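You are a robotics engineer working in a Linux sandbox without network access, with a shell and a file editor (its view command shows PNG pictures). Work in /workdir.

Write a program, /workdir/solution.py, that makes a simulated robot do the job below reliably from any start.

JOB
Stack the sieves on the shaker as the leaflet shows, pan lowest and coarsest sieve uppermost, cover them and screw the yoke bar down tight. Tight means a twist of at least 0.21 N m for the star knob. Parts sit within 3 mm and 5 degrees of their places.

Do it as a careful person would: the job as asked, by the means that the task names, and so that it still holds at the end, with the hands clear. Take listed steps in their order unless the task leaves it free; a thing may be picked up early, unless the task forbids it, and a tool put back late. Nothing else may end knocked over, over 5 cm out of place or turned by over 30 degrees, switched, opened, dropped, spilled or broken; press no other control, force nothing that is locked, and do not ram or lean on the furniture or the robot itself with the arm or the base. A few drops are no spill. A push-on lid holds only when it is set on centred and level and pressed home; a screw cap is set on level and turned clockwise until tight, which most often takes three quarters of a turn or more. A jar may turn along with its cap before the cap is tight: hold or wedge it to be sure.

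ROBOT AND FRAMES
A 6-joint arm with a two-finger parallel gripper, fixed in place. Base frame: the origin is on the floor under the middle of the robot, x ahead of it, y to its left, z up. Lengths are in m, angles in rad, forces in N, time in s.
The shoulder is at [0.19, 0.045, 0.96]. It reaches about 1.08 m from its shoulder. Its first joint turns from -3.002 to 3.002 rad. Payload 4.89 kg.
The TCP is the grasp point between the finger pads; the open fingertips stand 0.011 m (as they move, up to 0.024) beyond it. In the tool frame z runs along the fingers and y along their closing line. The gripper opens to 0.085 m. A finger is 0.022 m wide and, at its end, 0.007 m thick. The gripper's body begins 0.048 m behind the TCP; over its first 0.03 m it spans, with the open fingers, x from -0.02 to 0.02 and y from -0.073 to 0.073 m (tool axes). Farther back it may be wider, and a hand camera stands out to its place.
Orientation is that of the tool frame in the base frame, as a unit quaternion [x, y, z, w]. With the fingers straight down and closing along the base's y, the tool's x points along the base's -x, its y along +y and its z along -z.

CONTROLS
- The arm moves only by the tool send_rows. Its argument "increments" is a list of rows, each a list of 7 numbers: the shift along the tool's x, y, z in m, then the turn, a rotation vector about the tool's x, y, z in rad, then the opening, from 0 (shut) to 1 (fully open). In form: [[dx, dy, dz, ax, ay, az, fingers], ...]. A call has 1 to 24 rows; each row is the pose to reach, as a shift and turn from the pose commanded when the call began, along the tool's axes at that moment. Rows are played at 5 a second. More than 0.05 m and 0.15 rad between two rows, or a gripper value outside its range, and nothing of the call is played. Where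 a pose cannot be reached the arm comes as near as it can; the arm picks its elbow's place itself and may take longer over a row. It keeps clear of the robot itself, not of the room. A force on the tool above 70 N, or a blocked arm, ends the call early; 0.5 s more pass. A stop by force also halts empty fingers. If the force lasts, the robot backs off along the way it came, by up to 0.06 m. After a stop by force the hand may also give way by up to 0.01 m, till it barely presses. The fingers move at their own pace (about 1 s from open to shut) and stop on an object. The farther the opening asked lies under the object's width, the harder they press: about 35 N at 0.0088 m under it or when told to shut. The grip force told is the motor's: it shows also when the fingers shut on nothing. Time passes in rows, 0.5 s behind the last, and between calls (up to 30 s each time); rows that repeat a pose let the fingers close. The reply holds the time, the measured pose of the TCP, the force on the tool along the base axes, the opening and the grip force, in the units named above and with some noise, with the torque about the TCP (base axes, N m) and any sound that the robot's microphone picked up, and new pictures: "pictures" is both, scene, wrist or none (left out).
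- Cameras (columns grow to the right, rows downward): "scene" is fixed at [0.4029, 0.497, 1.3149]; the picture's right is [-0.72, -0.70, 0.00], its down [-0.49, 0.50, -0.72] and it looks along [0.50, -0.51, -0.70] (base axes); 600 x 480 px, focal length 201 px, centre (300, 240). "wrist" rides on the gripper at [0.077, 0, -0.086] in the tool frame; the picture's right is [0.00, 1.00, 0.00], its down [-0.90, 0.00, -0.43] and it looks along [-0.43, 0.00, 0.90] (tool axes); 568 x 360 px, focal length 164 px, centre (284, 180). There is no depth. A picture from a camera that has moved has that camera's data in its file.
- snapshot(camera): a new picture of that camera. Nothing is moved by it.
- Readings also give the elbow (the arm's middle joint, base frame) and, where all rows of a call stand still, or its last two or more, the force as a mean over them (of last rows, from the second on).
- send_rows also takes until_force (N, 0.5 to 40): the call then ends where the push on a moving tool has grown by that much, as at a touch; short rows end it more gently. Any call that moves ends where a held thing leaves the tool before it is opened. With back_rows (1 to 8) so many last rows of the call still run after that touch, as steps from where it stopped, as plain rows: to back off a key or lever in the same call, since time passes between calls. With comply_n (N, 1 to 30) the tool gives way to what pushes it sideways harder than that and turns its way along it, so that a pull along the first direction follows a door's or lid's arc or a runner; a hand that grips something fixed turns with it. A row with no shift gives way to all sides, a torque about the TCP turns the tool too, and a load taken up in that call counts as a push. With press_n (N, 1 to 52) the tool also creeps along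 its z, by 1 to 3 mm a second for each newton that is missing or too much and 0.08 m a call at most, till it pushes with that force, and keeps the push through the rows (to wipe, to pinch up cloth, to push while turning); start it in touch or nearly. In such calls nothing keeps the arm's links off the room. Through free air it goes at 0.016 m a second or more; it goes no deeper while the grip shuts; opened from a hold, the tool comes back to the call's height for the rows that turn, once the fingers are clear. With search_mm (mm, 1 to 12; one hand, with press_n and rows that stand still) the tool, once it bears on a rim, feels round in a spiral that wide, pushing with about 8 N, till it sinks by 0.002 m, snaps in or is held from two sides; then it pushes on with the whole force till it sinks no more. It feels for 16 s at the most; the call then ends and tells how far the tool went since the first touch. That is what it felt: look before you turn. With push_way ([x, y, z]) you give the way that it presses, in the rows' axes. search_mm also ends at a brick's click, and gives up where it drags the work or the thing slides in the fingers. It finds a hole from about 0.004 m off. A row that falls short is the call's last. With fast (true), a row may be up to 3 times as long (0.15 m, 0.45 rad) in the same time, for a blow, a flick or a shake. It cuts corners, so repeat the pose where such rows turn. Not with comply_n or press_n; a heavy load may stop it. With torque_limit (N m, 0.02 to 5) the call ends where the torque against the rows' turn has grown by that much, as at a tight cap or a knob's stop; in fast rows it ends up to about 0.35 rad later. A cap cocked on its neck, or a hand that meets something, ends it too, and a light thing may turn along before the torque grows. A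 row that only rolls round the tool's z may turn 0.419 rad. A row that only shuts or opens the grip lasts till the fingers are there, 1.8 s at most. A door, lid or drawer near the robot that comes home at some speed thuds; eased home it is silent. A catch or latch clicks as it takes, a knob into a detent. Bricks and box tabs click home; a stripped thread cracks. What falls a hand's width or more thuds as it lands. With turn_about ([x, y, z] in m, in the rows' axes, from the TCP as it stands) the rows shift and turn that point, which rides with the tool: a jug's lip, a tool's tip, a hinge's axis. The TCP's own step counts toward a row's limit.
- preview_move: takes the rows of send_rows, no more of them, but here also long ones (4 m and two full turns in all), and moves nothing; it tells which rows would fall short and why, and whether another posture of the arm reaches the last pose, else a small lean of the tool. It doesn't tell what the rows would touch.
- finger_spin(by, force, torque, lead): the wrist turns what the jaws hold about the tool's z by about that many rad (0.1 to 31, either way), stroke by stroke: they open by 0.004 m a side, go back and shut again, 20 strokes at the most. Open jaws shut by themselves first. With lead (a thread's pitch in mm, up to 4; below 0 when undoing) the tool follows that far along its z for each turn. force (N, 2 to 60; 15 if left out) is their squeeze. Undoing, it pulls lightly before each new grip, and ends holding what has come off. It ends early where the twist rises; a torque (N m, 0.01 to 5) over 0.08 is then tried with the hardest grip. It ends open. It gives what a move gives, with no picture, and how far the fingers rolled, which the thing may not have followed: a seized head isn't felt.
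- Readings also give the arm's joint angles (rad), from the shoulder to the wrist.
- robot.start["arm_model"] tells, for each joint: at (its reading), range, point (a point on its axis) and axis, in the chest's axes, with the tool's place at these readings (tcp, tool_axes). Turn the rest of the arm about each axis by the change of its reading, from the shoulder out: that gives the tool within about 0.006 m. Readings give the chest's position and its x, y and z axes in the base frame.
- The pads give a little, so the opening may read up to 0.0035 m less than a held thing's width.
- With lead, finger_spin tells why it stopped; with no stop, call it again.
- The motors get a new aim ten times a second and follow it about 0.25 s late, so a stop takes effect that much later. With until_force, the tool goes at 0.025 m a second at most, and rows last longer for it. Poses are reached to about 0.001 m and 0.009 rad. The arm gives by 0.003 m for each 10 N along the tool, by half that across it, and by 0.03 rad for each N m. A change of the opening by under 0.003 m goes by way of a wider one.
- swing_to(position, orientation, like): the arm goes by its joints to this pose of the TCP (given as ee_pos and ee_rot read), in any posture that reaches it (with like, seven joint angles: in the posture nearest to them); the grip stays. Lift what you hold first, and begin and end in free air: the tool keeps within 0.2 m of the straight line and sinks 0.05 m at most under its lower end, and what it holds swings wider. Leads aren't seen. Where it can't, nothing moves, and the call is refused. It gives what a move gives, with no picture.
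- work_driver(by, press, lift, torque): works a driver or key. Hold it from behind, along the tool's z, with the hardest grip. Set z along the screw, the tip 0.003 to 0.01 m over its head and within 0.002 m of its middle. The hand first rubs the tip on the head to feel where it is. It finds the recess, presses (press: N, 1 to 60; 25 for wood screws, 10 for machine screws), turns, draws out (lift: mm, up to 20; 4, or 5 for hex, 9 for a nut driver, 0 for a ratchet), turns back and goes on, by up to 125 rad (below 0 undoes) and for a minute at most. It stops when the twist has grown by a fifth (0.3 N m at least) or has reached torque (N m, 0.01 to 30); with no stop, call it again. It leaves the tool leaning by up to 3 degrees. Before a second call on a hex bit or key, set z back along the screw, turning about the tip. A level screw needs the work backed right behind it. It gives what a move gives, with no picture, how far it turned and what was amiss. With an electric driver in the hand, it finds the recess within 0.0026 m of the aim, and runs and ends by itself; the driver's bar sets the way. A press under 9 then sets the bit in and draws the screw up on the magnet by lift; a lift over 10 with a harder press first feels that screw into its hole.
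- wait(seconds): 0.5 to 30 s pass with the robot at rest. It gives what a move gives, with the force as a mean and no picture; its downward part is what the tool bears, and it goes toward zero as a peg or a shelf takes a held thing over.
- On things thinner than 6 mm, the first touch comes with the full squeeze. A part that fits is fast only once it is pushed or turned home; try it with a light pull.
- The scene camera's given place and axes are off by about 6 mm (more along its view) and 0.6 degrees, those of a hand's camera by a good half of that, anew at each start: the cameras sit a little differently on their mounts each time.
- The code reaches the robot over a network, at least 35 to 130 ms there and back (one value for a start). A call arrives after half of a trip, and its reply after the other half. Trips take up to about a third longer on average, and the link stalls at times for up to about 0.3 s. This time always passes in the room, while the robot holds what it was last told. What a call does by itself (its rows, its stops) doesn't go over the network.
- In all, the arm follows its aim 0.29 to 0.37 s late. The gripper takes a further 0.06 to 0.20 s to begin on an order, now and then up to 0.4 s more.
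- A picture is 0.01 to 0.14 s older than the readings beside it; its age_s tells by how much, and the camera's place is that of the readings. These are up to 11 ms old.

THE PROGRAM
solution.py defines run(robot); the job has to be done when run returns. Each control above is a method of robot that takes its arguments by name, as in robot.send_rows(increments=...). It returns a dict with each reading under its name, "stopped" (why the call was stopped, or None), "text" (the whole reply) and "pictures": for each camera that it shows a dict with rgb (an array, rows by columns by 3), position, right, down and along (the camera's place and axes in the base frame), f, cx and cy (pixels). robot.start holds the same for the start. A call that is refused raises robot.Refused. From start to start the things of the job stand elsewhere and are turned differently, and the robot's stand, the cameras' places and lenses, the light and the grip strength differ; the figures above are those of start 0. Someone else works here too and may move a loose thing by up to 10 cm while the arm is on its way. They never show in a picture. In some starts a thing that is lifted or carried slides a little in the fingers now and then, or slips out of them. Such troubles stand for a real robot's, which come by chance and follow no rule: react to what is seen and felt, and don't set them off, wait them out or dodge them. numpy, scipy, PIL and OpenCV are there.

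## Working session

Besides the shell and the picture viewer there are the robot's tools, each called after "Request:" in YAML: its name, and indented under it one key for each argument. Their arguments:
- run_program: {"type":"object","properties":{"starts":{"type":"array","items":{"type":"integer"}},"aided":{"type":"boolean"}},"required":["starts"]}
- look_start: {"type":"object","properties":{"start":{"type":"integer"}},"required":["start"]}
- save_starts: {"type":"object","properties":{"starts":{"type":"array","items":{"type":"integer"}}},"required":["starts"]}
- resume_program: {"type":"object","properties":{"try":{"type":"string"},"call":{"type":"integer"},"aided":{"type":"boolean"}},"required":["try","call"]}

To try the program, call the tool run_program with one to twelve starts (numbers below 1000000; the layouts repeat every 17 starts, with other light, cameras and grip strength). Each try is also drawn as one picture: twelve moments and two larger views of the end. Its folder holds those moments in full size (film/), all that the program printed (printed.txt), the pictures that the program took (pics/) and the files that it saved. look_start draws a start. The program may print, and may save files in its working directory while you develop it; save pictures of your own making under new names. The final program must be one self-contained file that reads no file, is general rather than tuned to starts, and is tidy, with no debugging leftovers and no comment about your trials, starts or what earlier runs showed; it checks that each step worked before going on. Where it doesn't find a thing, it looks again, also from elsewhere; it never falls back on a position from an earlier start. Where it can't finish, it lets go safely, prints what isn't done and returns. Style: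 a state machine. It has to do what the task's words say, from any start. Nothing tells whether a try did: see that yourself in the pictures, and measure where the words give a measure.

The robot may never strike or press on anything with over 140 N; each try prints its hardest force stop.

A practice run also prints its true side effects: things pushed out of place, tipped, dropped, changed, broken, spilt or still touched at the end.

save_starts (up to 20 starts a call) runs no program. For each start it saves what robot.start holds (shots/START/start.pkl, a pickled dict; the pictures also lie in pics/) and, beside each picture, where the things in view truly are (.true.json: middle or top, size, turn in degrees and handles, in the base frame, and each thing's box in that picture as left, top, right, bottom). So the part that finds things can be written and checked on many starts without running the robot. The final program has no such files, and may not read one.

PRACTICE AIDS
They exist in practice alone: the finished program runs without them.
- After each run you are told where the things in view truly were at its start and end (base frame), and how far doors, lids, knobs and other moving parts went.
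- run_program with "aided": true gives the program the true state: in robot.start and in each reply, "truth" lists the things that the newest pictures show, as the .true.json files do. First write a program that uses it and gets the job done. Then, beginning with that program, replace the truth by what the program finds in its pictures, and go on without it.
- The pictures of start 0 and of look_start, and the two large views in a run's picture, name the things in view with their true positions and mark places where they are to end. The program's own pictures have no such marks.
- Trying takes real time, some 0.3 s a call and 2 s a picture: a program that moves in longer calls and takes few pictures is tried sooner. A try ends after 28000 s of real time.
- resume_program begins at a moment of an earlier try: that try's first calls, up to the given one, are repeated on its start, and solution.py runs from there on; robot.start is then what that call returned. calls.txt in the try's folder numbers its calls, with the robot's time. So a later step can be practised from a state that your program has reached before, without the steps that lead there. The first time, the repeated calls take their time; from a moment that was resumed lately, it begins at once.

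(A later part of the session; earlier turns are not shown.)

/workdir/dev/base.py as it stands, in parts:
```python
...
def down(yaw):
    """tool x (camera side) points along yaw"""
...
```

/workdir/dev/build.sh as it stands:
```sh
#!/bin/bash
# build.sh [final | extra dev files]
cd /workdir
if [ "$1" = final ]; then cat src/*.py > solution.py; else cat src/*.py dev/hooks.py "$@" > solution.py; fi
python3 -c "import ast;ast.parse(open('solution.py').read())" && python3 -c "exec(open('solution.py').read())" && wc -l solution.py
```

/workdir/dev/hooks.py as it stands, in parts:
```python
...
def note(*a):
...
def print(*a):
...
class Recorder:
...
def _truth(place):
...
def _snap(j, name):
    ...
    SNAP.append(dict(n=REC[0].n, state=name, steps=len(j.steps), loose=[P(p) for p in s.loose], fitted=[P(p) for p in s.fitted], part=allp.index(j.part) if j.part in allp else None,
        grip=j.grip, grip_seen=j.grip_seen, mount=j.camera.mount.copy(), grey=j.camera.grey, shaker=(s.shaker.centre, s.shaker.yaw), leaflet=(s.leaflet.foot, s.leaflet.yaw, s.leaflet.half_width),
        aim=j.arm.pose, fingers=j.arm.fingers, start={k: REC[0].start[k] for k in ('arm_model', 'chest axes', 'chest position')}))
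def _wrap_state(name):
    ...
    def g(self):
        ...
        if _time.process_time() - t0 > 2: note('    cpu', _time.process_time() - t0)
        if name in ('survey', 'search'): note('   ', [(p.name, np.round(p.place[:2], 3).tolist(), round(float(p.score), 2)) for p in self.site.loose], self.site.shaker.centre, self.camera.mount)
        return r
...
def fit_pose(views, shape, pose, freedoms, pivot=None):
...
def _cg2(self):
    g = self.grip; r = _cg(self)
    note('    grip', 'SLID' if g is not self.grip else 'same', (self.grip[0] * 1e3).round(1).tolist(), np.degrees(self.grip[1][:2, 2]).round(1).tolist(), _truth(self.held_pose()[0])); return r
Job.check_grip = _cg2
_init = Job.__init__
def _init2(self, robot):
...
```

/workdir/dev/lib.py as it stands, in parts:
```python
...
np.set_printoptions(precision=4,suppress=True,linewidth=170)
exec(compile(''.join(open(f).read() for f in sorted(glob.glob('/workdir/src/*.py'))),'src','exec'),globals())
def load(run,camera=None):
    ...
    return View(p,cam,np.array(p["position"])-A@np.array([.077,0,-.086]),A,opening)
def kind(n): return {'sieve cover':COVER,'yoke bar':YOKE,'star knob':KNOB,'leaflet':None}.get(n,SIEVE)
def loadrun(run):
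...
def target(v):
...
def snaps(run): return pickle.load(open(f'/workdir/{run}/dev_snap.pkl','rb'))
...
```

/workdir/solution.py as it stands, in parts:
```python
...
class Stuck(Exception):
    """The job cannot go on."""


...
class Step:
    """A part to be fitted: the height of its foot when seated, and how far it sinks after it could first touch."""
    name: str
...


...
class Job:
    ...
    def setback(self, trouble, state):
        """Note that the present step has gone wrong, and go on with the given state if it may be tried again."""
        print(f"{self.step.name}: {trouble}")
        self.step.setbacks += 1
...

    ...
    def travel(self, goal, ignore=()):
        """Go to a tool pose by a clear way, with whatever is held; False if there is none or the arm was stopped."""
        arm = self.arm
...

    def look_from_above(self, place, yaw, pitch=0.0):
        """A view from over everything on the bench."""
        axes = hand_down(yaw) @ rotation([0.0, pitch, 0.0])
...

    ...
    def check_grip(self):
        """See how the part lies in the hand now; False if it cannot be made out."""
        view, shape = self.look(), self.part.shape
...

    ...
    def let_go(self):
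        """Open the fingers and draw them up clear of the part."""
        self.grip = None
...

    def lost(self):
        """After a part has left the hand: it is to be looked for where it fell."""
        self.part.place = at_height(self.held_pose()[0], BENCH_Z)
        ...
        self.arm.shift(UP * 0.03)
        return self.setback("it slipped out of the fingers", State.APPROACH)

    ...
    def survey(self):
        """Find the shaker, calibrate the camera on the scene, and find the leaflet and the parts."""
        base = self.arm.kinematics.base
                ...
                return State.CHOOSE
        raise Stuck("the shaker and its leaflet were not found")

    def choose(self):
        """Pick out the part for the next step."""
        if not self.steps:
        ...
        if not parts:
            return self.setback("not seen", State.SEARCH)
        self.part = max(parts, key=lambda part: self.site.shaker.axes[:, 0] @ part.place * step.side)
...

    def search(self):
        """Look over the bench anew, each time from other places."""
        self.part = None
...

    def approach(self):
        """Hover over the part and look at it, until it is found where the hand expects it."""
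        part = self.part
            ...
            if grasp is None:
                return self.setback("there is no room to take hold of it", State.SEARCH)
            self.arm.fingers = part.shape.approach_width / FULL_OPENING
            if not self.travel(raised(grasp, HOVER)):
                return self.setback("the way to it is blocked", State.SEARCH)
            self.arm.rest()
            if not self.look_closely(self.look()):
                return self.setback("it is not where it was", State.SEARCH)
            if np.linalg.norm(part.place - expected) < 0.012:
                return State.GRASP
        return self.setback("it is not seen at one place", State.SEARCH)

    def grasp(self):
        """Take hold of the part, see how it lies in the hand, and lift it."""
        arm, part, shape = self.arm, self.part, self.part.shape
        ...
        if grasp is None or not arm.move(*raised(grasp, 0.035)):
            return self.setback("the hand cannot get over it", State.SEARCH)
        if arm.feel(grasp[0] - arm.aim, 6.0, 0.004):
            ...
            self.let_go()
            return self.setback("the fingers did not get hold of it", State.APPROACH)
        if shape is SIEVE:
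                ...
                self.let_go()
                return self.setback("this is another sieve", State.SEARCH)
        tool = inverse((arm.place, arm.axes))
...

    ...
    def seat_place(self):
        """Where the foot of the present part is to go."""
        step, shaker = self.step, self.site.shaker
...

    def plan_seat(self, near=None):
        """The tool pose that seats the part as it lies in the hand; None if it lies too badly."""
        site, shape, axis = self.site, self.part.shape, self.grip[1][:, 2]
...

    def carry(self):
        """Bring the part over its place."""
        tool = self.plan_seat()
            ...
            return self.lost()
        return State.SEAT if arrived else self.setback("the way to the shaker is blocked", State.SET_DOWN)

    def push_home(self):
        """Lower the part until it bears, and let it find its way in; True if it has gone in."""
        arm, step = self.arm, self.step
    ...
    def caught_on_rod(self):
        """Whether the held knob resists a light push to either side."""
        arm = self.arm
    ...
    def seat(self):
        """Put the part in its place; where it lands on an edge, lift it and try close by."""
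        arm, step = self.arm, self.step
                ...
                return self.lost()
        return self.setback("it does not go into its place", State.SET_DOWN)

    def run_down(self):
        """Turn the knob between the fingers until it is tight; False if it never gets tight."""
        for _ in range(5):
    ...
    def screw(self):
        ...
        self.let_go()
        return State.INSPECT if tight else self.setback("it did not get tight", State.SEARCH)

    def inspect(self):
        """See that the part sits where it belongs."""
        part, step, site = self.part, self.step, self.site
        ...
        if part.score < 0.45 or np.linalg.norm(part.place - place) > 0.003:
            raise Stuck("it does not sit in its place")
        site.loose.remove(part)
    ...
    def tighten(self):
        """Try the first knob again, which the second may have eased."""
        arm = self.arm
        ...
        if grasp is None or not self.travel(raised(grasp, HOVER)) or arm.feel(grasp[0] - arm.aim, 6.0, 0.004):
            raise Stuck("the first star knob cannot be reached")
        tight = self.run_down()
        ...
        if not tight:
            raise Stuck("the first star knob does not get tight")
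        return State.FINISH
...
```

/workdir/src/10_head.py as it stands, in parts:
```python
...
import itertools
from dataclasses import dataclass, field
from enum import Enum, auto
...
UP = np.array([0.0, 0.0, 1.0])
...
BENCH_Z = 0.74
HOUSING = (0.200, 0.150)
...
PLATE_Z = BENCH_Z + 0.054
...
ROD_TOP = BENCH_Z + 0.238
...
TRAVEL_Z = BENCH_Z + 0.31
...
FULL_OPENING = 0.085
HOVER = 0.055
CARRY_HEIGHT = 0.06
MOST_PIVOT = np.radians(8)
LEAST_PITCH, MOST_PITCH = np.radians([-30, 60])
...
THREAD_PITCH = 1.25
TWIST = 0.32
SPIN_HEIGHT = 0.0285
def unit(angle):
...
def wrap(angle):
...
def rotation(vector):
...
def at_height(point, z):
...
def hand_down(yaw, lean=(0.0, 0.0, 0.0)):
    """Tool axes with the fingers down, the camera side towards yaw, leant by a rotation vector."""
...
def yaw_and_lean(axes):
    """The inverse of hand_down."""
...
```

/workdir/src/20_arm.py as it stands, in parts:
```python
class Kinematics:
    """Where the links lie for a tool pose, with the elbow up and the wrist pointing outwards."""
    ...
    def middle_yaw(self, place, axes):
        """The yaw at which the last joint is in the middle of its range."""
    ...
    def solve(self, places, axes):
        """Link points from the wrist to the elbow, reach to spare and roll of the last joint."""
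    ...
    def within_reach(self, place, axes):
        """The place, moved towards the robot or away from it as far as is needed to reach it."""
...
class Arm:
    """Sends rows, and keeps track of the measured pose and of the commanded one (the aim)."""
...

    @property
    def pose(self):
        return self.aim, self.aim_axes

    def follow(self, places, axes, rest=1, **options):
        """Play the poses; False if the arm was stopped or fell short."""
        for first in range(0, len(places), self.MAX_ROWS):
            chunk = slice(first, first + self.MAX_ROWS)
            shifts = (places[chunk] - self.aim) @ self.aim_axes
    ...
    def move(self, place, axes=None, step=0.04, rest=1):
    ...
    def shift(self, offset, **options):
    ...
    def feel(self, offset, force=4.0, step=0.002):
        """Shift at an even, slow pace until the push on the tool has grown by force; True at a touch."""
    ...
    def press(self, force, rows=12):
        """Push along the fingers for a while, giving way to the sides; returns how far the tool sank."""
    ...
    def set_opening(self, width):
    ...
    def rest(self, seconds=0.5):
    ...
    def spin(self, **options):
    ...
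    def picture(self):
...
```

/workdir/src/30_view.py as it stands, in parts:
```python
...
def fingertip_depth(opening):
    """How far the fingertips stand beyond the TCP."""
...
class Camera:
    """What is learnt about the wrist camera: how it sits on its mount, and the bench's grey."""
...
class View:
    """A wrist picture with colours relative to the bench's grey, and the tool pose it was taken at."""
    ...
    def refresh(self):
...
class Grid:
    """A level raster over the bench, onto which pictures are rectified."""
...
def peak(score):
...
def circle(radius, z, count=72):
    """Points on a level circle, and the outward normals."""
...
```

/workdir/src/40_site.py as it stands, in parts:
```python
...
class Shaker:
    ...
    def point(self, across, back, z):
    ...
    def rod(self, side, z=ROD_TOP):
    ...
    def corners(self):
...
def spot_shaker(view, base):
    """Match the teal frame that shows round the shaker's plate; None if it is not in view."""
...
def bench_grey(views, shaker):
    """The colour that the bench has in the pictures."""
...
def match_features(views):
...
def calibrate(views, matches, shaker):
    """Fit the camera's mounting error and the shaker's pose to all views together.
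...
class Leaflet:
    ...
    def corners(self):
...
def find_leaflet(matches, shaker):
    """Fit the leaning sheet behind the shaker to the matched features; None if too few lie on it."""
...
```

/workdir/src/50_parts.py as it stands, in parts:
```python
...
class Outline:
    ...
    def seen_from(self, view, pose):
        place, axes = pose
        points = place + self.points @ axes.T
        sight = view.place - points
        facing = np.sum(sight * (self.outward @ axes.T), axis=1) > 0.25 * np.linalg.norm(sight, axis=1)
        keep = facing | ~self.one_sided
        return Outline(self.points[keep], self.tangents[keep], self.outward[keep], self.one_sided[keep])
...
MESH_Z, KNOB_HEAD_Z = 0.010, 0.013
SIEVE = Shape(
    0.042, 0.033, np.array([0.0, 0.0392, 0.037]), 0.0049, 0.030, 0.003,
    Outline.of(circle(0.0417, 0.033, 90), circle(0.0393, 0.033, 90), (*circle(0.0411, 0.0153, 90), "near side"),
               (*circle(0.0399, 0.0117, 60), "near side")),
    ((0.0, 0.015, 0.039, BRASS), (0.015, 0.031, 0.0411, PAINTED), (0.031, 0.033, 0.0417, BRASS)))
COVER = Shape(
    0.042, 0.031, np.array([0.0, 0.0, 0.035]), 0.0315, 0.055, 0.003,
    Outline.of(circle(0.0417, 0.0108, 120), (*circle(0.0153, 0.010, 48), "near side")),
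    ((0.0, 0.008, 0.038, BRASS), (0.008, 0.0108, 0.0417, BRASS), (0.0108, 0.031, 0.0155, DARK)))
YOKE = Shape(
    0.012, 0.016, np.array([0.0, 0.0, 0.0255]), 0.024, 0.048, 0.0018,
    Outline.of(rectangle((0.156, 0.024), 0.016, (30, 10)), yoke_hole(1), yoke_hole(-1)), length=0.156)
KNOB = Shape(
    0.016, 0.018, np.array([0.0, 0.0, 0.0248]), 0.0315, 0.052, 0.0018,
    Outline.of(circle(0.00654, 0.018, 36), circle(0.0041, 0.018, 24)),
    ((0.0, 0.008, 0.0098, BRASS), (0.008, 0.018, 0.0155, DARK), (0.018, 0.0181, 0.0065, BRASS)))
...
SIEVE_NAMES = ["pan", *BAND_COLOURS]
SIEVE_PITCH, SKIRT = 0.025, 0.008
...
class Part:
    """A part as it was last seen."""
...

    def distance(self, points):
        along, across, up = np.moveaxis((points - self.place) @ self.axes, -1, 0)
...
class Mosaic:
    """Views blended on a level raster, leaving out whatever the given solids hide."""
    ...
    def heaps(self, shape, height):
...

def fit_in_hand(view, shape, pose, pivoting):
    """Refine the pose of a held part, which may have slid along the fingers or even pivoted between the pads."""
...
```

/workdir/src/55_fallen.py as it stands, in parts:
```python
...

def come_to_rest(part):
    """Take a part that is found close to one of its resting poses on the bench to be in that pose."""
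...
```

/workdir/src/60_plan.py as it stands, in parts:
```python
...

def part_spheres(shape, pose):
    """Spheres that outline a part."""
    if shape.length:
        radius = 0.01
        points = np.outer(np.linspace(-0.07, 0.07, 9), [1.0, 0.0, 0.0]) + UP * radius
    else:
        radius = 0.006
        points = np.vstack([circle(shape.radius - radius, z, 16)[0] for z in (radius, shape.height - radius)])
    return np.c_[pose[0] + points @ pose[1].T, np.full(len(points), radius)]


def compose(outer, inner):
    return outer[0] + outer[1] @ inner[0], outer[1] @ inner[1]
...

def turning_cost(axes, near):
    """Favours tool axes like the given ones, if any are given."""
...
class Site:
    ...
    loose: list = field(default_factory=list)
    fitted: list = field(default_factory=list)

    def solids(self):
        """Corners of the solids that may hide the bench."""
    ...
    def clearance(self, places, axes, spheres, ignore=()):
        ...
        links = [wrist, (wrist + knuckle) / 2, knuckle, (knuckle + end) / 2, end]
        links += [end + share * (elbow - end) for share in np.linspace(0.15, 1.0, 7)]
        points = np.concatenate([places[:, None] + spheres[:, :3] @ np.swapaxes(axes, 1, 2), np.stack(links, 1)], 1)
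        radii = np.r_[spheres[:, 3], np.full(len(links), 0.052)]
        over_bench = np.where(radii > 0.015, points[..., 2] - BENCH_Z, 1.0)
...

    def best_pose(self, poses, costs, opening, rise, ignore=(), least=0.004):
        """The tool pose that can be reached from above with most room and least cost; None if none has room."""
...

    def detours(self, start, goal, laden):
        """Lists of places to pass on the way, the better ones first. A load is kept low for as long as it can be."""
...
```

View /workdir/viz/a.png

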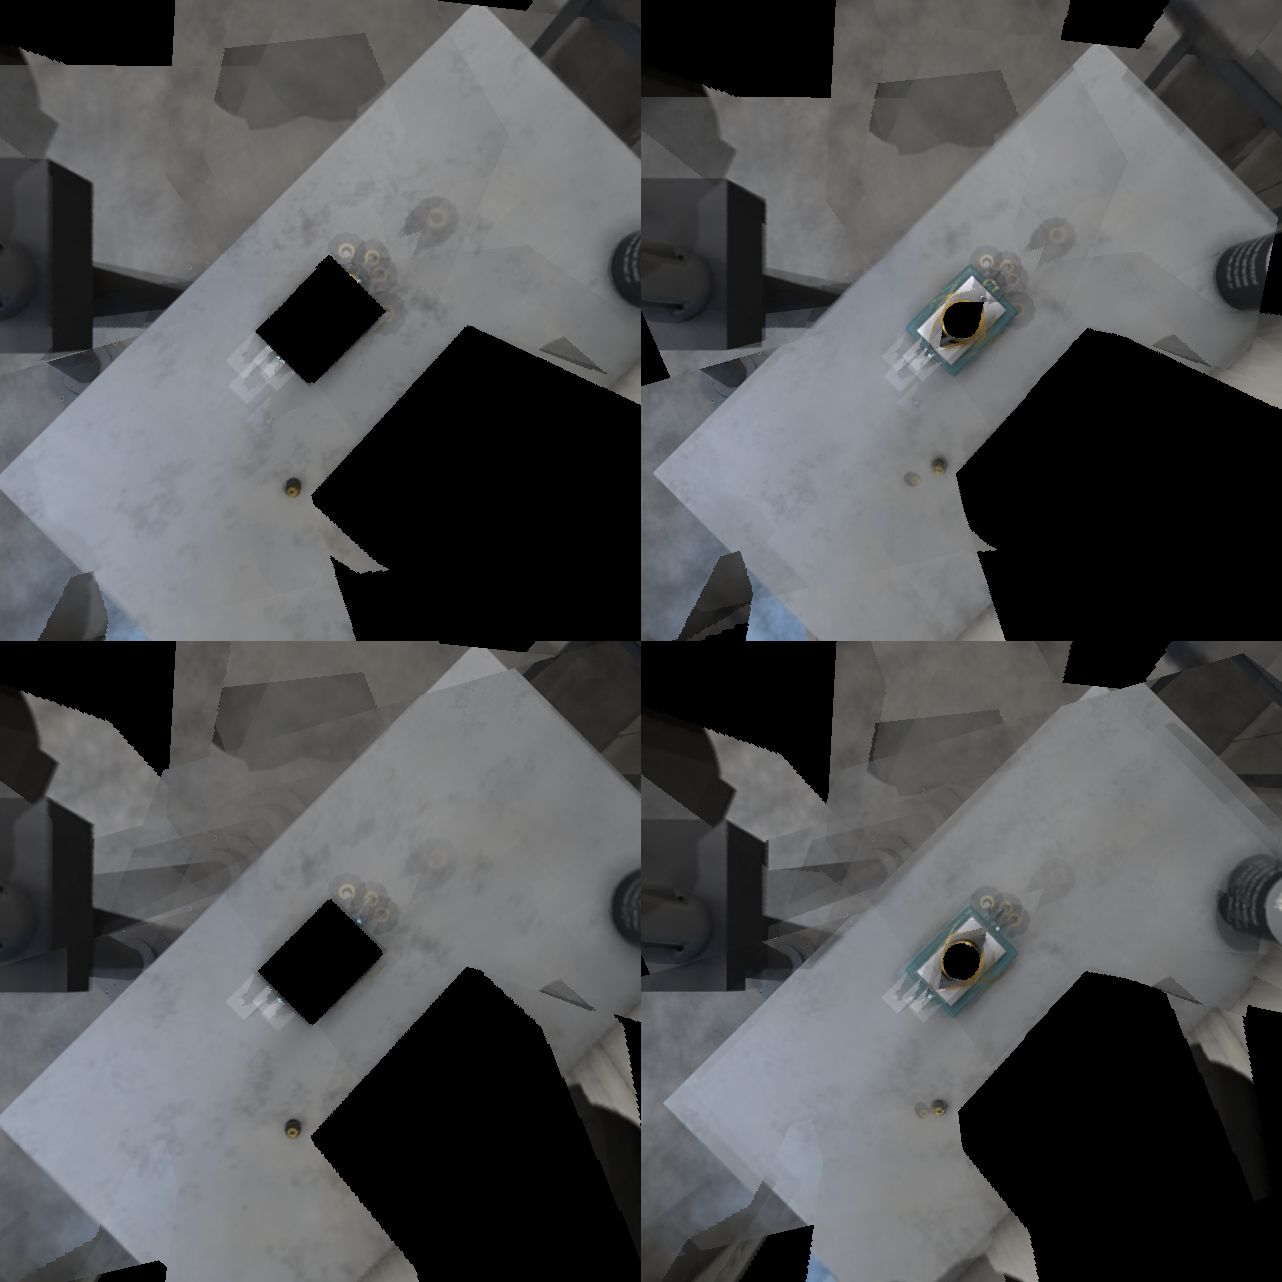

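```bash
cd /workdir && cat > dev/ed.py <<'E'
def sub(f,a,b,n=1):
    s=open(f).read(); assert a in s,(f,a); open(f,'w').write(s.replace(a,b) if n==0 else s.replace(a,b,n))
def between(f,a,b,new):
    s=open(f).read(); i=s.index(a); j=s.index(b,i) if b else len(s); open(f,'w').write(s[:i]+new+s[j:])
H,A,V,S,P,F,L,J=['/workdir/src/'+x for x in ('10_head.py','20_arm.py','30_view.py','40_site.py','50_parts.py','55_fallen.py','60_plan.py','70_job.py')]
E
python3 - <<'E'
exec(open('/workdir/dev/ed.py').read())
sub(L,'''def turning_cost(''','''def backed(pose, distance):
    """A tool pose drawn back along the fingers."""
    return pose[0] - pose[1][:, 2] * distance, pose[1]


def pitch_of(axes):
    """How far the tool is turned about its closing line from pointing down; above 0 the camera side is up."""
    return np.arctan2(axes[2, 0], -axes[2, 2])


def holds(shape):
    """Tool poses, in the part's frame, at which the fingers can be shut on it from above, with their costs."""
    yaws = (0.0, np.pi) if shape.length else np.radians(np.arange(0, 360, 10))
    pitches = np.radians([0, 10, -10, 20, -20, 30, -30])
    rolls = np.radians([0, 6, -6, 12, -12]) if shape.length else (0.0,)
    for yaw, pitch, roll in itertools.product(yaws, pitches, rolls):
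        upright = hand_down(yaw)
        place = upright @ (shape.grip * [1.0, 1.0, -1.0]) + UP * (0.005 * abs(pitch) + 0.02 * abs(roll))
        yield (place, upright @ rotation([roll, pitch, 0.0])), 1.5 * bool(pitch or roll) + abs(pitch) + 3 * abs(roll)


def knob_holds(part):
    """Tool poses that pinch the head of a toppled knob, with their costs: the further it can be righted, the less."""
    head, floor = part.place + part.axes[:, 2] * KNOB_HEAD_Z, lowest_point(KNOB, part.pose)
    tip = fingertip_depth(KNOB.width)
    for yaw, pitch in itertools.product(np.radians(np.arange(0, 360, 10)), np.radians(np.arange(-30, 61, 15))):
        closing = part.axes @ unit(yaw)
        if abs(closing[2]) < 0.15:
            axes = np.stack([np.cross(UP, closing), closing, -UP + closing * closing[2]], axis=1)
            axes = axes / np.linalg.norm(axes, axis=0) @ rotation([0.0, pitch, 0.0])
            place = head - axes @ [-0.011 * np.sin(pitch) * (head[2] - floor < 0.008), 0.0, tip - 0.004]
            corner = place[2] + tip * axes[2, 2] - 0.011 * abs(axes[2, 0])
            left_over = np.linalg.norm(righted(part.axes.T @ axes)[:, 2] @ [[1, 0], [0, 1], [0, 0]])
            yield (place + UP * max(floor + 0.0015 - corner, 0.0), axes), left_over + abs(pitch) + 5 * abs(closing[2])


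def turning_cost(''')
E
echo
```

```text
(no output)
```

```bash
cd /workdir && python3 - <<'E'
exec(open('/workdir/dev/ed.py').read())
between(L,"def pitch_of","def turning_cost",'''def set_down_axes(held_axes):
    """Tool axes that stand a held part upright, or else lay it on its side, as far as the hand can pitch."""
    pitch = wrap(np.arctan2(held_axes[0, 2], -held_axes[2, 2]) - 0.25) + 0.25
    if LEAST_PITCH - 0.1 < pitch < MOST_PITCH + 0.1:
        return held_axes.T
    reached = np.clip(pitch - np.sign(pitch) * np.pi / 2, LEAST_PITCH, MOST_PITCH)
    return held_axes.T @ rotation([0.0, reached - pitch, 0.0])


def holds(part):
    """Tool poses at which the fingers can be shut on a part from its upper side, with their costs."""
    shape = part.shape
    yaws = (0.0, np.pi) if shape.length else np.radians(np.arange(0, 360, 10))
    rolls = (0, 6, -6, 12, -12) if shape.length else (0,)
    for yaw, pitch, roll in itertools.product(yaws, np.radians([0, 10, -10, 20, -20, 30, -30]), np.radians(rolls)):
        upright = hand_down(yaw)
        place = upright @ (shape.grip * [1.0, 1.0, -1.0]) + UP * (0.005 * abs(pitch) + 0.02 * abs(roll))
        place, axes = compose(part.pose, (place, upright @ rotation([roll, pitch, 0.0])))
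        if LEAST_PITCH - 0.1 < np.arctan2(axes[2, 0], -axes[2, 2]) < MOST_PITCH + 0.1 and abs(axes[2, 1]) < 0.5:
            yield (place, axes), 1.5 * bool(pitch or roll) + abs(pitch) + 3 * abs(axes[2, 1])


def righting_holds(knob):
    """Tool poses that pinch the head of a toppled knob; the further they can right it, the less they cost."""
    head, floor = knob.place + knob.axes[:, 2] * KNOB_HEAD_Z, lowest_point(KNOB, knob.pose)
    tip = fingertip_depth(KNOB.width)
    for yaw, pitch in itertools.product(np.radians(np.arange(0, 360, 10)), np.linspace(LEAST_PITCH, MOST_PITCH, 7)):
        closing = knob.axes @ unit(yaw)
        if abs(closing[2]) > 0.15:
            continue
        axes = np.stack([np.cross(UP, closing), closing, closing * closing[2] - UP], axis=1)
        axes = axes / np.linalg.norm(axes, axis=0) @ rotation([0.0, pitch, 0.0])
        place = head - axes @ [-0.0055 * np.sign(pitch) * (head[2] - floor < 0.008), 0.0, tip - 0.004]
        lowest = place[2] + tip * axes[2, 2] - 0.011 * abs(axes[2, 0])
        held = axes.T @ knob.axes
        tilt_left = np.arccos(np.clip((set_down_axes(held) @ held)[2, 2], -1.0, 1.0))
        yield (place + UP * max(floor + 0.0015 - lowest, 0.0), axes), 4 * tilt_left + abs(pitch) + 5 * abs(closing[2])


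''')
sub(L,"    fitted: list = field(default_factory=list)\n","    fitted: list = field(default_factory=list)\n    link_radius: float = 0.054\n")
between(L,"    def solids","    def distance",'''    def solids(self, over=BENCH_Z):
        """Corners of the solids that may hide what lies at a height."""
        solids = [self.leaflet.corners(), self.shaker.corners()]
        for part in self.fitted:
            spheres = part_spheres(part.shape, part.pose)
            solids.append(np.vstack([spheres[:, :3] + spheres[:, 3:] * way for way in (*np.eye(3), *-np.eye(3))]))
        return [corners for corners in solids if corners[:, 2].max() > over]

    def on_bench(self, points):
        """Whether places lie over the part of the bench that the arm works on."""
        across, back, _ = np.moveaxis((points - self.shaker.centre) @ self.shaker.axes, -1, 0)
        return (np.abs(across) < 0.6) & (back > -0.2) & (back < 0.4)

''')
sub(L,'''        links += [end + share * (elbow - end) for share in np.linspace(0.15, 1.0, 7)]''','''        links += [end + share * (elbow - end) for share in (-0.1, *np.linspace(0.15, 1.0, 7))]''')
sub(L,"np.full(len(links), 0.052)]","np.full(len(links), self.link_radius)]")
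between(L,"    def best_pose","    def detours",'''    def best_pose(self, poses, costs, opening, ignore=(), least=0.004):
        """The tool pose that can be gone to and left with most room and least cost; None if none has room."""
        places, axes = (np.array([pose[i] for pose in poses]) for i in (0, 1))
        offsets = [0.0] + [share * HOVER * way for share in (0.33, 0.67, 1.0) for way in (UP, -axes[:, :, 2])]
        gaps = np.min([self.clearance(places + offset, axes, hand_spheres(opening), ignore) for offset in offsets], 0)
        _, spare, roll = self.kinematics.solve(places + UP * HOVER, axes)
        merit = (np.minimum(gaps, 0.03) / 0.03 + 0.5 * np.minimum(spare, 0.04) / 0.04 - 0.02 * roll ** 2
                 - np.asarray(costs) - 100 * (gaps < least))
        return poses[np.argmax(merit)] if gaps.max() >= least else None

    def grasp_pose(self, part, upright_only=False, near=None):
        """A tool pose at which to shut the fingers on a part; the hand leans only where it must."""
        choices = [(pose, cost + turning_cost(pose[1], near))
                   for pose, cost in (righting_holds if part.shape is KNOB and part.tilt > 0.2 else holds)(part)
                   if pose[1][2, 2] < -0.999 or not upright_only]
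        return self.best_pose(*zip(*choices), part.shape.approach_width, [part]) if choices else None

    def set_down_pose(self, part, grip, near):
        """A tool pose that puts a held part on the bench nearby, at a place where it can be taken again."""
        shape = part.shape
        turned = [rotation(UP * yaw) @ set_down_axes(grip[1]) for yaw in np.radians(np.arange(0, 360, 20))]
        costs = [0.1 * turning_cost(axes, near) for axes in turned]
        foot_z = BENCH_Z - lowest_point(shape, (np.zeros(3), turned[0] @ grip[1]))
        spots = np.array([self.shaker.point(across, back, foot_z) for across in np.arange(-0.44, 0.45, 0.02)
                          for back in np.arange(-0.12, 0.11, 0.02)])
        room = self.distance(spots, [part]) - max(shape.radius, shape.length / 2)
        merit = 3 * np.minimum(room, 0.05) - np.linalg.norm(spots - part.place, axis=1)
        usable = (room > 0.025) & (np.linalg.norm((spots - self.kinematics.base)[:, :2], axis=1) < 0.84)
        for spot in spots[usable][np.argsort(-merit[usable])]:
            poses = [(spot - axes @ grip[0], axes) for axes in turned]
            tool = self.best_pose(poses, costs, shape.approach_width, [part], 0.012)
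            if tool is None:
                continue
            trial = Part(shape, *compose(tool, grip))
            without_part = replace(self, loose=[other for other in self.loose if other is not part])
            if without_part.grasp_pose(trial, upright_only=trial.standing):
                return tool
        return None

''')
sub(H,"from dataclasses import dataclass, field","from dataclasses import dataclass, field, replace")
sub(P,'''    @property
    def standing(self):
        """Whether it stands upright on the bench."""
        return self.axes[2, 2] > 0.9999 and abs''','''    @property
    def tilt(self):
        return np.arccos(np.clip(self.axes[2, 2], -1.0, 1.0))

    @property
    def standing(self):
        """Whether it stands upright on the bench."""
        return self.tilt < 0.01 and abs''')
sub(L,"    if shape.length:\n        radius = 0.01","    if shape.length:\n        radius = 0.01")
between(L,"def part_spheres","def compose",'''def part_spheres(shape, pose):
    """Spheres that outline a part."""
    if shape.length:
        radius = 0.01
        points = np.outer(np.linspace(-0.07, 0.07, 9), [1.0, 0.0, 0.0]) + UP * radius
    else:
        radius = 0.006
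        points = np.vstack([circle(shape.radius - radius, z, 16)[0] for z in (radius, shape.height - radius)])
    return np.c_[pose[0] + points @ pose[1].T, np.full(len(points), radius)]


''')
sub(F,'''    place, axes = pose
    return place[2] + min(''','''    place, axes = pose
    if shape.length:
        halves = np.array([shape.length / 2, shape.radius, shape.height / 2])
        return place[2] + halves[2] * axes[2, 2] - halves @ np.abs(axes[2])
    return place[2] + min(''')
E
cat > src/70_job.py <<'E'


class State(Enum):
    SURVEY = auto()
    ADJUST = auto()
    CHOOSE = auto()
    SEARCH = auto()
    EXAMINE = auto()
    APPROACH = auto()
    GRASP = auto()
    SET_DOWN = auto()
    CARRY = auto()
    SEAT = auto()
    SCREW = auto()
    INSPECT = auto()
    TIGHTEN = auto()
    GIVE_UP = auto()
    FINISH = auto()


class Stuck(Exception):
    """The job cannot go on."""


@dataclass
class Step:
    """A part to be fitted: the height of its foot when seated, and how far it sinks after it could first touch."""
    name: str
    shape: Shape
    seat_z: float
    sink: float
    side: int = 0
    setbacks: int = 0


def leaflet_steps():
    steps = [Step(name, SIEVE, PLATE_Z + i * SIEVE_PITCH, SKIRT) for i, name in enumerate(SIEVE_NAMES)]
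    steps.append(Step("cover", COVER, PLATE_Z + 5 * SIEVE_PITCH, SKIRT))
    yoke_z = steps[-1].seat_z + COVER.height
    steps.append(Step("yoke bar", YOKE, yoke_z, ROD_TOP - yoke_z))
    return steps + [Step("star knob", KNOB, ROD_TOP - 0.004, 0.004, side) for side in (1, -1)]


class Job:
    """The state machine. Each state has the method of its name, which returns the next state."""

    MAX_SETBACKS = 14

    def __init__(self, robot):
        self.robot = robot
        self.arm = Arm(robot)
        self.camera = Camera()
        self.steps = leaflet_steps()
        self.site = None
        self.suspects = []
        self.part = None
        self.grip = None
        self.grip_quality = 0.0

    def run(self, state=State.SURVEY):
        while state is not None:
            try:
                state = getattr(self, state.name.lower())()
            except (Stuck, self.robot.Refused) as trouble:
                print(f"Cannot go on: {trouble}")
                state = {State.GIVE_UP: State.FINISH, State.FINISH: None}.get(state, State.GIVE_UP)

    @property
    def step(self):
        return self.steps[0]

    def setback(self, trouble, state):
        """Note that the present step has gone wrong, and go on with the given state if it may be tried again."""
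        print(f"{self.step.name}: {trouble}")
        self.step.setbacks += 1
        if self.step.setbacks > self.MAX_SETBACKS:
            raise Stuck(trouble)
        return state

    # Moving and looking.

    def travel(self, goal):
        """Go to a tool pose by a clear way, with whatever is held; False if there is none or the arm was stopped."""
        arm = self.arm
        spheres = hand_spheres(max(arm.opening, arm.fingers * FULL_OPENING))
        if self.grip is not None:
            spheres = np.vstack([spheres, part_spheres(self.part.shape, self.grip)])
        way = self.site.route(arm.pose, goal, spheres, self.grip is not None, [self.part])
        if way is None:
            return False
        arrived = arm.follow(*way)
        self.heed_contact()
        return arrived

    def heed_contact(self):
        """Where a link of the arm has met something, keep the links farther off from now on."""
        if "blocked" in (self.arm.stopped or ""):
            self.site.link_radius = min(self.site.link_radius + 0.01, 0.08)

    def rise(self):
        arm = self.arm
        if arm.place[2] < TRAVEL_Z - 0.005:
            axes = hand_down(yaw_and_lean(arm.axes)[0])
            place = arm.kinematics.within_reach(at_height(arm.place, TRAVEL_Z), axes)
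            if not (self.site and self.travel((place, axes))):
                arm.move(arm.kinematics.within_reach(at_height(arm.place, TRAVEL_Z), arm.axes))

    def look(self):
        return View(self.arm.picture(), self.camera, self.arm.place, self.arm.axes, self.arm.opening)

    def look_from_above(self, place, yaw, pitch=0.0):
        """A view from over everything on the bench."""
        axes = hand_down(yaw) @ rotation([0.0, pitch, 0.0])
        self.arm.move(self.arm.kinematics.within_reach(place, axes), axes, rest=2)
        return self.look()

    def look_along_bench(self, shaker, back=-0.10, turn=0.0):
        yaw = shaker.front + turn
        return [self.look_from_above(shaker.point(across, back, TRAVEL_Z) - 0.077 * unit(yaw), yaw)
                for across in (0.4, 0.2, -0.2, -0.4)]

    def look_round_shaker(self, shaker, turn=0.0):
        over = at_height(shaker.centre, TRAVEL_Z)
        middle = self.arm.kinematics.middle_yaw(over, hand_down(0.0)) + turn
        return [self.look_from_above(over - 0.04 * unit(middle + yaw), middle + yaw, pitch)
                for yaw, pitch in np.radians([(150, 0), (90, -15), (30, 15), (-30, -20), (-90, 15), (-150, 0)])]

    def look_round(self, place, height, count):
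        """Close views of a place from evenly spread sides, with the open hand over it."""
        self.arm.fingers, views = 1.0, []
        for pose in self.site.viewpoints(place, height, count):
            if self.travel(pose):
                self.arm.rest()
                views.append(self.look())
        return views

    # Finding parts.

    def missing(self):
        """Whether fewer parts of the present kind are known than are still needed."""
        shape = self.step.shape
        return sum(part.shape is shape for part in self.site.loose) < sum(step.shape is shape for step in self.steps)

    def take_stock(self, views):
        """Replace the list of loose parts by those that the views show standing on the bench."""
        site = self.site
        grid = Grid(site.shaker.centre, 0.64, 0.002)
        mosaic = Mosaic(views, grid, site.solids())
        wanted = [step.shape for step in self.steps]
        covers = mosaic.find(COVER, wanted.count(COVER), 0.45)
        sieves = [sieve for sieve in mosaic.find(SIEVE, 8, 0.2)
                  if all(np.linalg.norm(sieve.place - cover.place) > 0.06 for cover in covers)]
        names = [step.name for step in self.steps if step.shape is SIEVE]
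        likeness = [sieve_likeness(views, sieve.pose)[len(SIEVE_NAMES) - len(names):] + sieve.score for sieve in sieves]
        site.loose = covers + mosaic.find(YOKE, wanted.count(YOKE), 0.55) + mosaic.find(KNOB, wanted.count(KNOB), 0.5)
        for i, j in zip(*linear_sum_assignment(np.reshape(likeness, (len(sieves), len(names))), maximize=True)):
            sieves[i].name = names[j]
            site.loose.append(sieves[i])
        self.suspects = site.unexplained(views, grid, self.step.shape) if self.missing() else []

    def look_closely(self):
        """Find the present part standing near where it was last seen; else note where it may lie toppled."""
        site, part, shape, view = self.site, self.part, self.part.shape, self.look()
        grid = Grid(part.place, 0.14 + shape.length / 2 + shape.radius, 0.0015)
        others = [other for other in site.loose if other is not part]
        candidates = Mosaic([view], grid, site.solids()).find(shape, 4, 0.15)
        for found in sorted(candidates, key=lambda found: np.linalg.norm(found.place - part.place)):
            if all(np.linalg.norm(found.place - other.place) > 0.015 for other in others):
                if fit_level([view], found).score > 0.55 and right_way_up(view, found):
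                    part.place, part.axes = found.pose
                    return True
        site.loose = others
        self.suspects = site.unexplained([view], grid, shape)[:2]
        return False

    # The part in the hand.

    def still_held(self):
        return abs(self.arm.opening - self.part.shape.width) < 0.003

    def held_pose(self):
        return compose((self.arm.place, self.arm.axes), self.grip)

    def check_grip(self):
        """See how the part lies in the hand now; False if it cannot be made out."""
        view, shape = self.look(), self.part.shape
        for pivoting in (False, True):
            pose, quality = fit_in_hand(view, shape, self.held_pose(), pivoting)
            if quality > 0.75 * self.grip_quality:
                self.grip = between_pads(shape, compose(inverse((self.arm.place, self.arm.axes)), pose))
                return True
        return False

    def let_go(self):
        """Open the fingers and draw them up clear of the part."""
        self.grip = None
        self.arm.set_opening(self.part.shape.approach_width)
        self.arm.shift(UP * HOVER, rest=2)

    def lost(self):
        """After a part has left the hand: it is to be looked for where it fell."""
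        part = self.part
        place, axes = self.held_pose()
        part.place, part.axes = at_height(place, BENCH_Z), rotation(UP * np.arctan2(axes[1, 0], axes[0, 0]))
        self.grip = None
        self.arm.rest(1.0)
        self.arm.shift(UP * 0.03)
        return self.setback("it slipped out of the fingers", State.APPROACH)

    def put_on_bench(self):
        """Bring the held part down on a free place; False if it does not get there."""
        arm = self.arm
        tool = self.site.set_down_pose(self.part, self.grip, arm.axes)
        if tool is None or not self.travel(raised(tool, CARRY_HEIGHT)):
            return False
        arm.feel(-UP * (CARRY_HEIGHT + 0.01), 3.0, 0.0025)
        self.heed_contact()
        return self.still_held() and arm.place[2] < tool[0][2] + 0.02

    # Fitting the part.

    def seat_place(self):
        """Where the foot of the present part is to go."""
        return self.site.shaker.rod(self.step.side, self.step.seat_z)

    def plan_seat(self, near=None):
        """The tool pose that seats the part as it lies in the hand; None if it lies too badly."""
        site, shape, axis = self.site, self.part.shape, self.grip[1][:, 2]
        if axis[2] > -np.cos(MOST_PIVOT) or abs(axis[1]) > 0.04:
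            return None
        yaws = (0.0, np.pi) if shape.length else np.radians(np.arange(0, 360, 5))
        poses = [compose((self.seat_place(), rotation(UP * (site.shaker.yaw + yaw))), inverse(self.grip))
                 for yaw in yaws]
        costs = [turning_cost(axes, near) for _, axes in poses]
        return site.best_pose(poses, costs, shape.approach_width, [self.part, *site.fitted])

    def push_home(self):
        """Lower the part until it bears, and let it find its way in; True if it has gone in."""
        arm, step = self.arm, self.step
        arm.feel(-UP * (step.sink + 0.012), 2.5, 0.0012 if step.sink < 0.02 else 0.002)
        for attempt in range(6):
            if not self.still_held() or (arm.press(4.0) < 0.0007 and attempt > 0):
                break
        if not self.still_held():
            return False
        if step.shape is KNOB:
            return self.held_pose()[0][2] < ROD_TOP + 0.002 and self.caught_on_rod()
        return self.held_pose()[0][2] < step.seat_z + 0.0025

    def caught_on_rod(self):
        """Whether the held knob resists a light push to either side."""
        arm = self.arm
        arm.shift(UP * 0.0006)
        middle, closing = arm.aim, arm.aim_axes[:, 1]
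        caught = all(arm.feel(middle + side * 0.0025 * closing - arm.aim, 5.0, 0.0005) for side in (1, -1))
        if caught:
            arm.move(middle)
            arm.press(4.0, rows=8)
        return caught

    def run_down(self):
        """Turn the knob between the fingers until it is tight; False if it never gets tight."""
        for _ in range(4):
            self.arm.spin(by=20.0, force=15.0, torque=TWIST, lead=THREAD_PITCH)
            if self.arm.stopped:
                return "twist" in self.arm.stopped
        return False

    # The states.

    def survey(self):
        """Find the shaker, calibrate the camera on the scene, and find the leaflet and the parts."""
        base = self.arm.kinematics.base
        for side, turn in ((0.0, 0.0), (0.3, 0.15), (-0.3, -0.15), (0.0, 0.25)):
            overview = self.look_from_above(at_height(base + [0.46, side, 0.0], BENCH_Z + 0.46), np.pi + side)
            shaker = spot_shaker(overview, base)
            if shaker is None:
                continue
            views = [overview, *self.look_along_bench(shaker, turn=turn), *self.look_round_shaker(shaker, turn)]
            self.camera.grey = bench_grey(views, shaker)
            for view in views:
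                view.refresh()
            matches = match_features(views)
            shaker, quality = calibrate(views, matches, shaker)
            leaflet = find_leaflet(matches, shaker) if matches else None
            if quality > 0.35 and leaflet:
                self.site = Site(self.arm.kinematics, shaker, leaflet)
                self.take_stock(views)
                return State.ADJUST
        raise Stuck("the shaker and its leaflet were not found")

    def adjust(self):
        """Correct the camera's place on its mount by close views of a sieve from two opposite sides."""
        site = self.site
        sieves = [part for part in site.loose if part.shape is SIEVE]
        for sieve in sorted(sieves, key=lambda sieve: -site.view_room(sieve.place, 0.068, 2).max())[:3]:
            views = self.look_round(sieve.place, 0.068, 2)
            if len(views) == 2 and correct_mount(views, sieve):
                break
        return State.CHOOSE

    def choose(self):
        """Pick out the part for the next step."""
        self.part = None
        if not self.steps:
            return State.TIGHTEN
        if self.suspects:
            return State.EXAMINE
        step = self.step
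        parts = [part for part in self.site.loose if part.shape is step.shape and part.name in ("", step.name)]
        if not parts:
            return self.setback("not seen", State.SEARCH)
        self.part = max(parts, key=lambda part: self.site.shaker.axes[:, 0] @ part.place * step.side)
        return State.APPROACH

    def search(self):
        """Look over the bench anew, each time from other places."""
        self.part = None
        self.rise()
        self.arm.set_opening(FULL_OPENING)
        shaker, count = self.site.shaker, self.step.setbacks
        views = self.look_along_bench(shaker, (-0.12, 0.02, -0.2)[count % 3], (0.5, -0.5)[count % 2])
        self.take_stock(views + self.look_round_shaker(shaker)[::2])
        return State.CHOOSE

    def examine(self):
        """Look from three sides at the places where the part may lie toppled."""
        site, shape = self.site, self.step.shape
        self.part = None
        while self.suspects:
            place = self.suspects.pop(0)
            views = self.look_round(place, 0.055 + 1.2 * shape.radius, 3)
            if not views:
                continue
            part = come_to_rest(Finder(views, site.solids(place[2])).locate(shape, place))
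            if part.score > 0.4 and all(other.distance(part.middle) > 0.005 for other in site.loose + site.fitted):
                part.name = self.step.name if shape is SIEVE else ""
                site.loose = [other for other in site.loose if not part.name or other.name != part.name] + [part]
                self.part, self.suspects = part, []
                return State.APPROACH
        return self.setback("it is not where it was", State.SEARCH)

    def approach(self):
        """Hover over the part and look at it, until it is found where the hand expects it."""
        part = self.part
        for _ in range(4):
            grasp, expected = self.site.grasp_pose(part), part.place
            if grasp is None:
                return self.setback("there is no room to take hold of it", State.SEARCH)
            self.arm.fingers = part.shape.approach_width / FULL_OPENING
            if not self.travel(backed(grasp, HOVER)):
                return self.setback("the way to it is blocked", State.SEARCH)
            if not part.standing:
                return State.GRASP
            self.arm.rest()
            if not self.look_closely():
                return State.EXAMINE
            if np.linalg.norm(part.place - expected) < 0.012:
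                return State.GRASP
        return self.setback("it is not seen at one place", State.SEARCH)

    def grasp(self):
        """Take hold of the part, see how it lies in the hand, and lift it."""
        arm, part, shape, standing = self.arm, self.part, self.part.shape, self.part.standing
        grasp = self.site.grasp_pose(part, near=arm.axes)
        if grasp is None or not arm.move(*backed(grasp, 0.035)):
            self.heed_contact()
            return self.setback("the hand cannot get over it", State.SEARCH)
        if arm.feel(grasp[0] - arm.aim, 6.0, 0.004):
            self.heed_contact()
            if standing or np.linalg.norm(arm.place - grasp[0]) > 0.005:
                arm.move(*backed(grasp, HOVER))
                return self.retake("the hand met something")
            arm.shift(UP * 0.0015)
        arm.set_opening(0.0)
        view = self.look()
        if not self.still_held() or (standing and fit_level([view], part, 0.004).score < 0.4):
            self.let_go()
            return self.retake("the fingers did not get hold of it")
        if shape is SIEVE and standing:
            likeness = sieve_likeness([view], part.pose)
            if likeness.max() > 0.4 and SIEVE_NAMES[np.argmax(likeness)] != part.name:
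                self.let_go()
                return self.setback("this is another sieve", State.SEARCH)
        self.grip, self.grip_quality = compose(inverse((arm.place, arm.axes)), part.pose), part.score
        if standing:
            self.grip = between_pads(shape, self.grip)
        elif arm.feel(UP * 0.015, 10.0, 0.003) and self.still_held():
            self.let_go()
            return self.retake("it is caught")
        arm.move(arm.kinematics.within_reach(grasp[0] + UP * CARRY_HEIGHT, arm.aim_axes), step=0.02)
        if not self.still_held():
            return self.lost()
        return State.CARRY if standing else State.SET_DOWN

    def retake(self, trouble):
        """Look at the part again before the next try at it."""
        if self.part.standing:
            return self.setback(trouble, State.APPROACH)
        self.doubt()
        return self.setback(trouble, State.EXAMINE)

    def doubt(self):
        """Take the present part off the list, and note its place as one to be examined."""
        self.site.loose.remove(self.part)
        self.suspects = [self.part.middle]

    def set_down(self):
        """Put the part on the bench, as upright as the grip allows, to take it again with a better grip."""
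        part = self.part
        if not self.put_on_bench():
            return self.setback("it does not get to the bench", State.SET_DOWN) if self.still_held() else self.lost()
        part.place, part.axes = self.held_pose()
        self.let_go()
        if part.tilt > 0.3:
            self.doubt()
            return self.setback("it is not upright yet", State.EXAMINE)
        part.place = at_height(part.place, BENCH_Z)
        part.axes = rotation(UP * np.arctan2(part.axes[1, 0], part.axes[0, 0]))
        return State.APPROACH

    def carry(self):
        """Bring the part over its place."""
        tool = self.plan_seat()
        if tool is None:
            return self.setback("the hand leans too much to fit it", State.SET_DOWN)
        arrived = self.travel(raised(tool, self.step.sink + 0.02))
        if not self.still_held():
            return self.lost()
        return State.SEAT if arrived else self.setback("the way to the shaker is blocked", State.SET_DOWN)

    def seat(self):
        """Put the part in its place; where it lands on an edge, lift it and try close by."""
        arm, step = self.arm, self.step
        nudges = [np.zeros(3)] * 2 + [step.shape.funnel * unit(a) for a in np.radians([0, 180, 90, 270])]
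        for nudge in nudges:
            tool = self.plan_seat(arm.axes) if self.check_grip() else None
            if tool is None:
                return self.setback("it lies badly in the fingers", State.SET_DOWN)
            arm.move(tool[0] + tool[1] @ nudge + UP * (step.sink + 0.005), tool[1])
            if self.still_held() and self.push_home():
                if step.shape is KNOB:
                    return State.SCREW
                self.let_go()
                return State.INSPECT
            if self.still_held():
                arm.move(at_height(arm.aim, tool[0][2] + step.sink + 0.010), step=0.01)
            if not self.still_held():
                return self.lost()
        return self.setback("it does not go into its place", State.SET_DOWN)

    def screw(self):
        """Start the knob on its thread, take it at the proper height and run it down its rod."""
        arm, depth = self.arm, self.grip[0][2]
        self.grip = None
        arm.spin(by=5.0, force=15.0, lead=THREAD_PITCH)
        arm.shift(UP * (SPIN_HEIGHT - depth))
        tight = self.run_down()
        self.let_go()
        return State.INSPECT if tight else self.setback("it did not get tight", State.SEARCH)

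    def inspect(self):
        """See that the part sits where it belongs."""
        part, site, place = self.part, self.site, self.seat_place()
        if part.shape is KNOB:
            place[2] = site.fitted[6].place[2] + YOKE.height

        def sits(views):
            part.place, part.axes = place, site.shaker.axes
            return views and fit_level(views, part, 0.004).score > 0.45 and np.linalg.norm(part.place - place) < 0.003

        if not sits([self.look()]) and not sits(self.look_round(place, 0.09, 3)):
            self.doubt()
            return self.setback("it does not sit in its place", State.EXAMINE)
        site.loose.remove(part)
        site.fitted.append(part)
        self.steps.pop(0)
        return State.CHOOSE

    def tighten(self):
        """Try the first knob again, which the second may have eased."""
        arm = self.arm
        self.part = self.site.fitted[-2]
        grasp = self.site.grasp_pose(self.part, upright_only=True)
        if grasp is None or not self.travel(raised(grasp, HOVER)):
            raise Stuck("the first star knob cannot be reached")
        tight = not arm.feel(at_height(grasp[0], self.part.place[2] + SPIN_HEIGHT) - arm.aim, 6.0, 0.004)
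        tight = tight and self.run_down()
        self.let_go()
        if not tight:
            raise Stuck("the first star knob does not get tight")
        return State.FINISH

    def give_up(self):
        """Tell what is not done, and put down what is held."""
        print("Not done:", ", ".join(f"fit the {step.name}" for step in self.steps) or "the last try of the knobs")
        if self.grip is not None:
            if self.still_held() and not self.put_on_bench() and self.still_held():
                self.arm.feel(at_height(self.arm.aim, BENCH_Z) - self.arm.aim, 4.0, 0.004)
            self.let_go()
        return State.FINISH

    def finish(self):
        """Take the hand clear."""
        self.part = self.grip = None
        self.rise()
        return None


def run(robot):
    Job(robot).run()
E
python3 - <<'E'
exec(open('/workdir/dev/ed.py').read())
sub(L,"    def detours",'''    def view_poses(self, place, height, count):
        """Rings of tool poses over a place, evenly spread in yaw, as places and axes."""
        turns = np.radians(np.arange(0, 360 // count, 15))[:, None] + np.arange(count) * 2 * np.pi / count
        axes = np.array([[hand_down(yaw) for yaw in ring] for ring in turns])
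        places = [self.kinematics.within_reach(place + UP * height, axes[0, 0])] * turns.size
        return np.reshape(places, (*turns.shape, 3)), axes

    def view_room(self, place, height, count):
        """The least clearance of each ring of view poses."""
        places, axes = self.view_poses(place, height, count)
        gaps = self.clearance(places.reshape(-1, 3), axes.reshape(-1, 3, 3), hand_spheres(FULL_OPENING))
        return np.minimum(gaps.reshape(-1, count).min(axis=1), 0.02)

    def viewpoints(self, place, height, count):
        """The lowest ring of view poses that has room, in the order in which the wrist passes them."""
        for height in np.arange(height, TRAVEL_Z + 0.05 - place[2], 0.02):
            room = self.view_room(place, height, count)
            if room.max() > 0.012:
                places, axes = (ring[np.argmax(room)] for ring in self.view_poses(place, height, count))
                return [(places[i], axes[i]) for i in np.argsort(self.kinematics.solve(places, axes)[2])]
        return []

    def unexplained(self, views, grid, shape):
        """Places on the bench or the shaker at which the views show something like the shape that is not known."""
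        if shape.length:
            return []
        found = []
        for floor in (BENCH_Z, PLATE_Z):
            points = grid.points(floor + shape.height / 2)
            score = Mosaic(views, grid, self.solids(floor)).heaps(shape, points[0, 0, 2] - BENCH_Z)
            across, back, _ = np.moveaxis(np.abs((points - self.shaker.centre) @ self.shaker.axes), -1, 0)
            score *= self.on_bench(points) & ((floor > BENCH_Z) == ((across < HOUSING[0] / 2) & (back < HOUSING[1] / 2)))
            for part in self.loose + self.fitted:
                score *= part.distance(points) > 0.5 * shape.radius
            while score.max() > 0.35:
                found.append((score.max(), points[peak(score)]))
                score[np.linalg.norm(points - found[-1][1], axis=-1) < 2.5 * shape.radius] = 0.0
        return [place for _, place in sorted(found, key=lambda heap: -heap[0])[:3]]

    def detours''')
sub(P,"def fit_in_hand",'''def correct_mount(views, sieve):
    """Shift the camera on its mount so that two opposite views put a sieve at one place on the bench."""
    fits = [fit_pose([view], SIEVE, fit_level([view], replace(sieve)).pose, [slide(a, 0.004, 4) for a in np.eye(3)])
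            for view in views]
    (first, _), (second, _) = (pose for pose, _ in fits)
    error = at_height((first - second) / 2, (first[2] + second[2]) / 2 - BENCH_Z)
    if min(quality for _, quality in fits) < 0.55 or np.linalg.norm(error) > 0.005:
        return False
    views[0].camera.mount = views[0].camera.mount - np.r_[error @ views[0].given_axes, np.zeros(3)]
    return True


def fit_in_hand''')
sub(F,"def come_to_rest",'''def right_way_up(view, part):
    """Whether a part on the bench looks more like standing upright than upside down."""
    if part.shape is not KNOB:
        return True
    return Finder([view], []).best(part.shape, part.middle, [UP, -UP], lattice(0.003, 2))[0][3][2] > 0


def come_to_rest''')
D='/workdir/dev/hooks.py'
sub(D,"grip_seen=j.grip_seen,","grip_quality=j.grip_quality, suspects=list(j.suspects),")
sub(D,"if name in ('survey', 'search'): note('   ', [","if name in ('survey', 'search', 'adjust') and self.site: note('   ', self.suspects, [")
sub(D,"    note('    grip', 'SLID' if g is not self.grip else 'same',","    note('    grip', r, 'slid', ((self.grip[0] - g[0]) * 1e3).round(1).tolist(),")
sub(D,"_init = Job","""_loc = Finder.locate
def _loc2(self, shape, middle):
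    p = _loc(self, shape, middle); note('    locate from', middle, 'score', float(p.score), 'middle', p.middle, 'axis', p.axes[:, 2], _truth(p.middle - UP * shape.height / 2)); return p
Finder.locate = _loc2
_init = Job""")
E
cat > dev/t8.py <<'E'
exec(open('/workdir/dev/lib.py').read())
bad=0;n=0
for s in range(6,17):
    L,V,sh,lf=loadrun(f'runs/020_start{s}')
    for v in V:
        if v.tag=='approach' and 'knob' in v.state['step']:
            tg=target(v)
            if tg and kind(tg[0]['name']) is KNOB:
                p=Part(KNOB,tg[1],np.eye(3)); r=Finder([v],[]).best(KNOB,p.middle,[UP,-UP],lattice(.003,2)); n+=1
                print(s,v.n,[(round(x[1],2),int(x[3][2])) for x in r],end=' | ')
for run in ('runs/018_start0','runs/018_start2'):
    L,V,sh,lf=loadrun(run)
    for v in V:
        if v.tag=='approach':
            for t in v.truth:
                if t['tilt']>170:
                    p=Part(KNOB,at_height(t['centre'],.74),np.eye(3)); r=Finder([v],[]).best(KNOB,p.middle,[UP,-UP],lattice(.003,2)); print('\nUD',v.n,[(round(x[1],2),int(x[3][2])) for x in r],fit_level([v],p).score)
                    s=snaps('runs/020_start6')[0]; S=Site(Kinematics(s['start']),sh,lf); print(S.unexplained([v],Grid(at_height(v.tool_place,.74),.156,.0015),KNOB),t['centre'])
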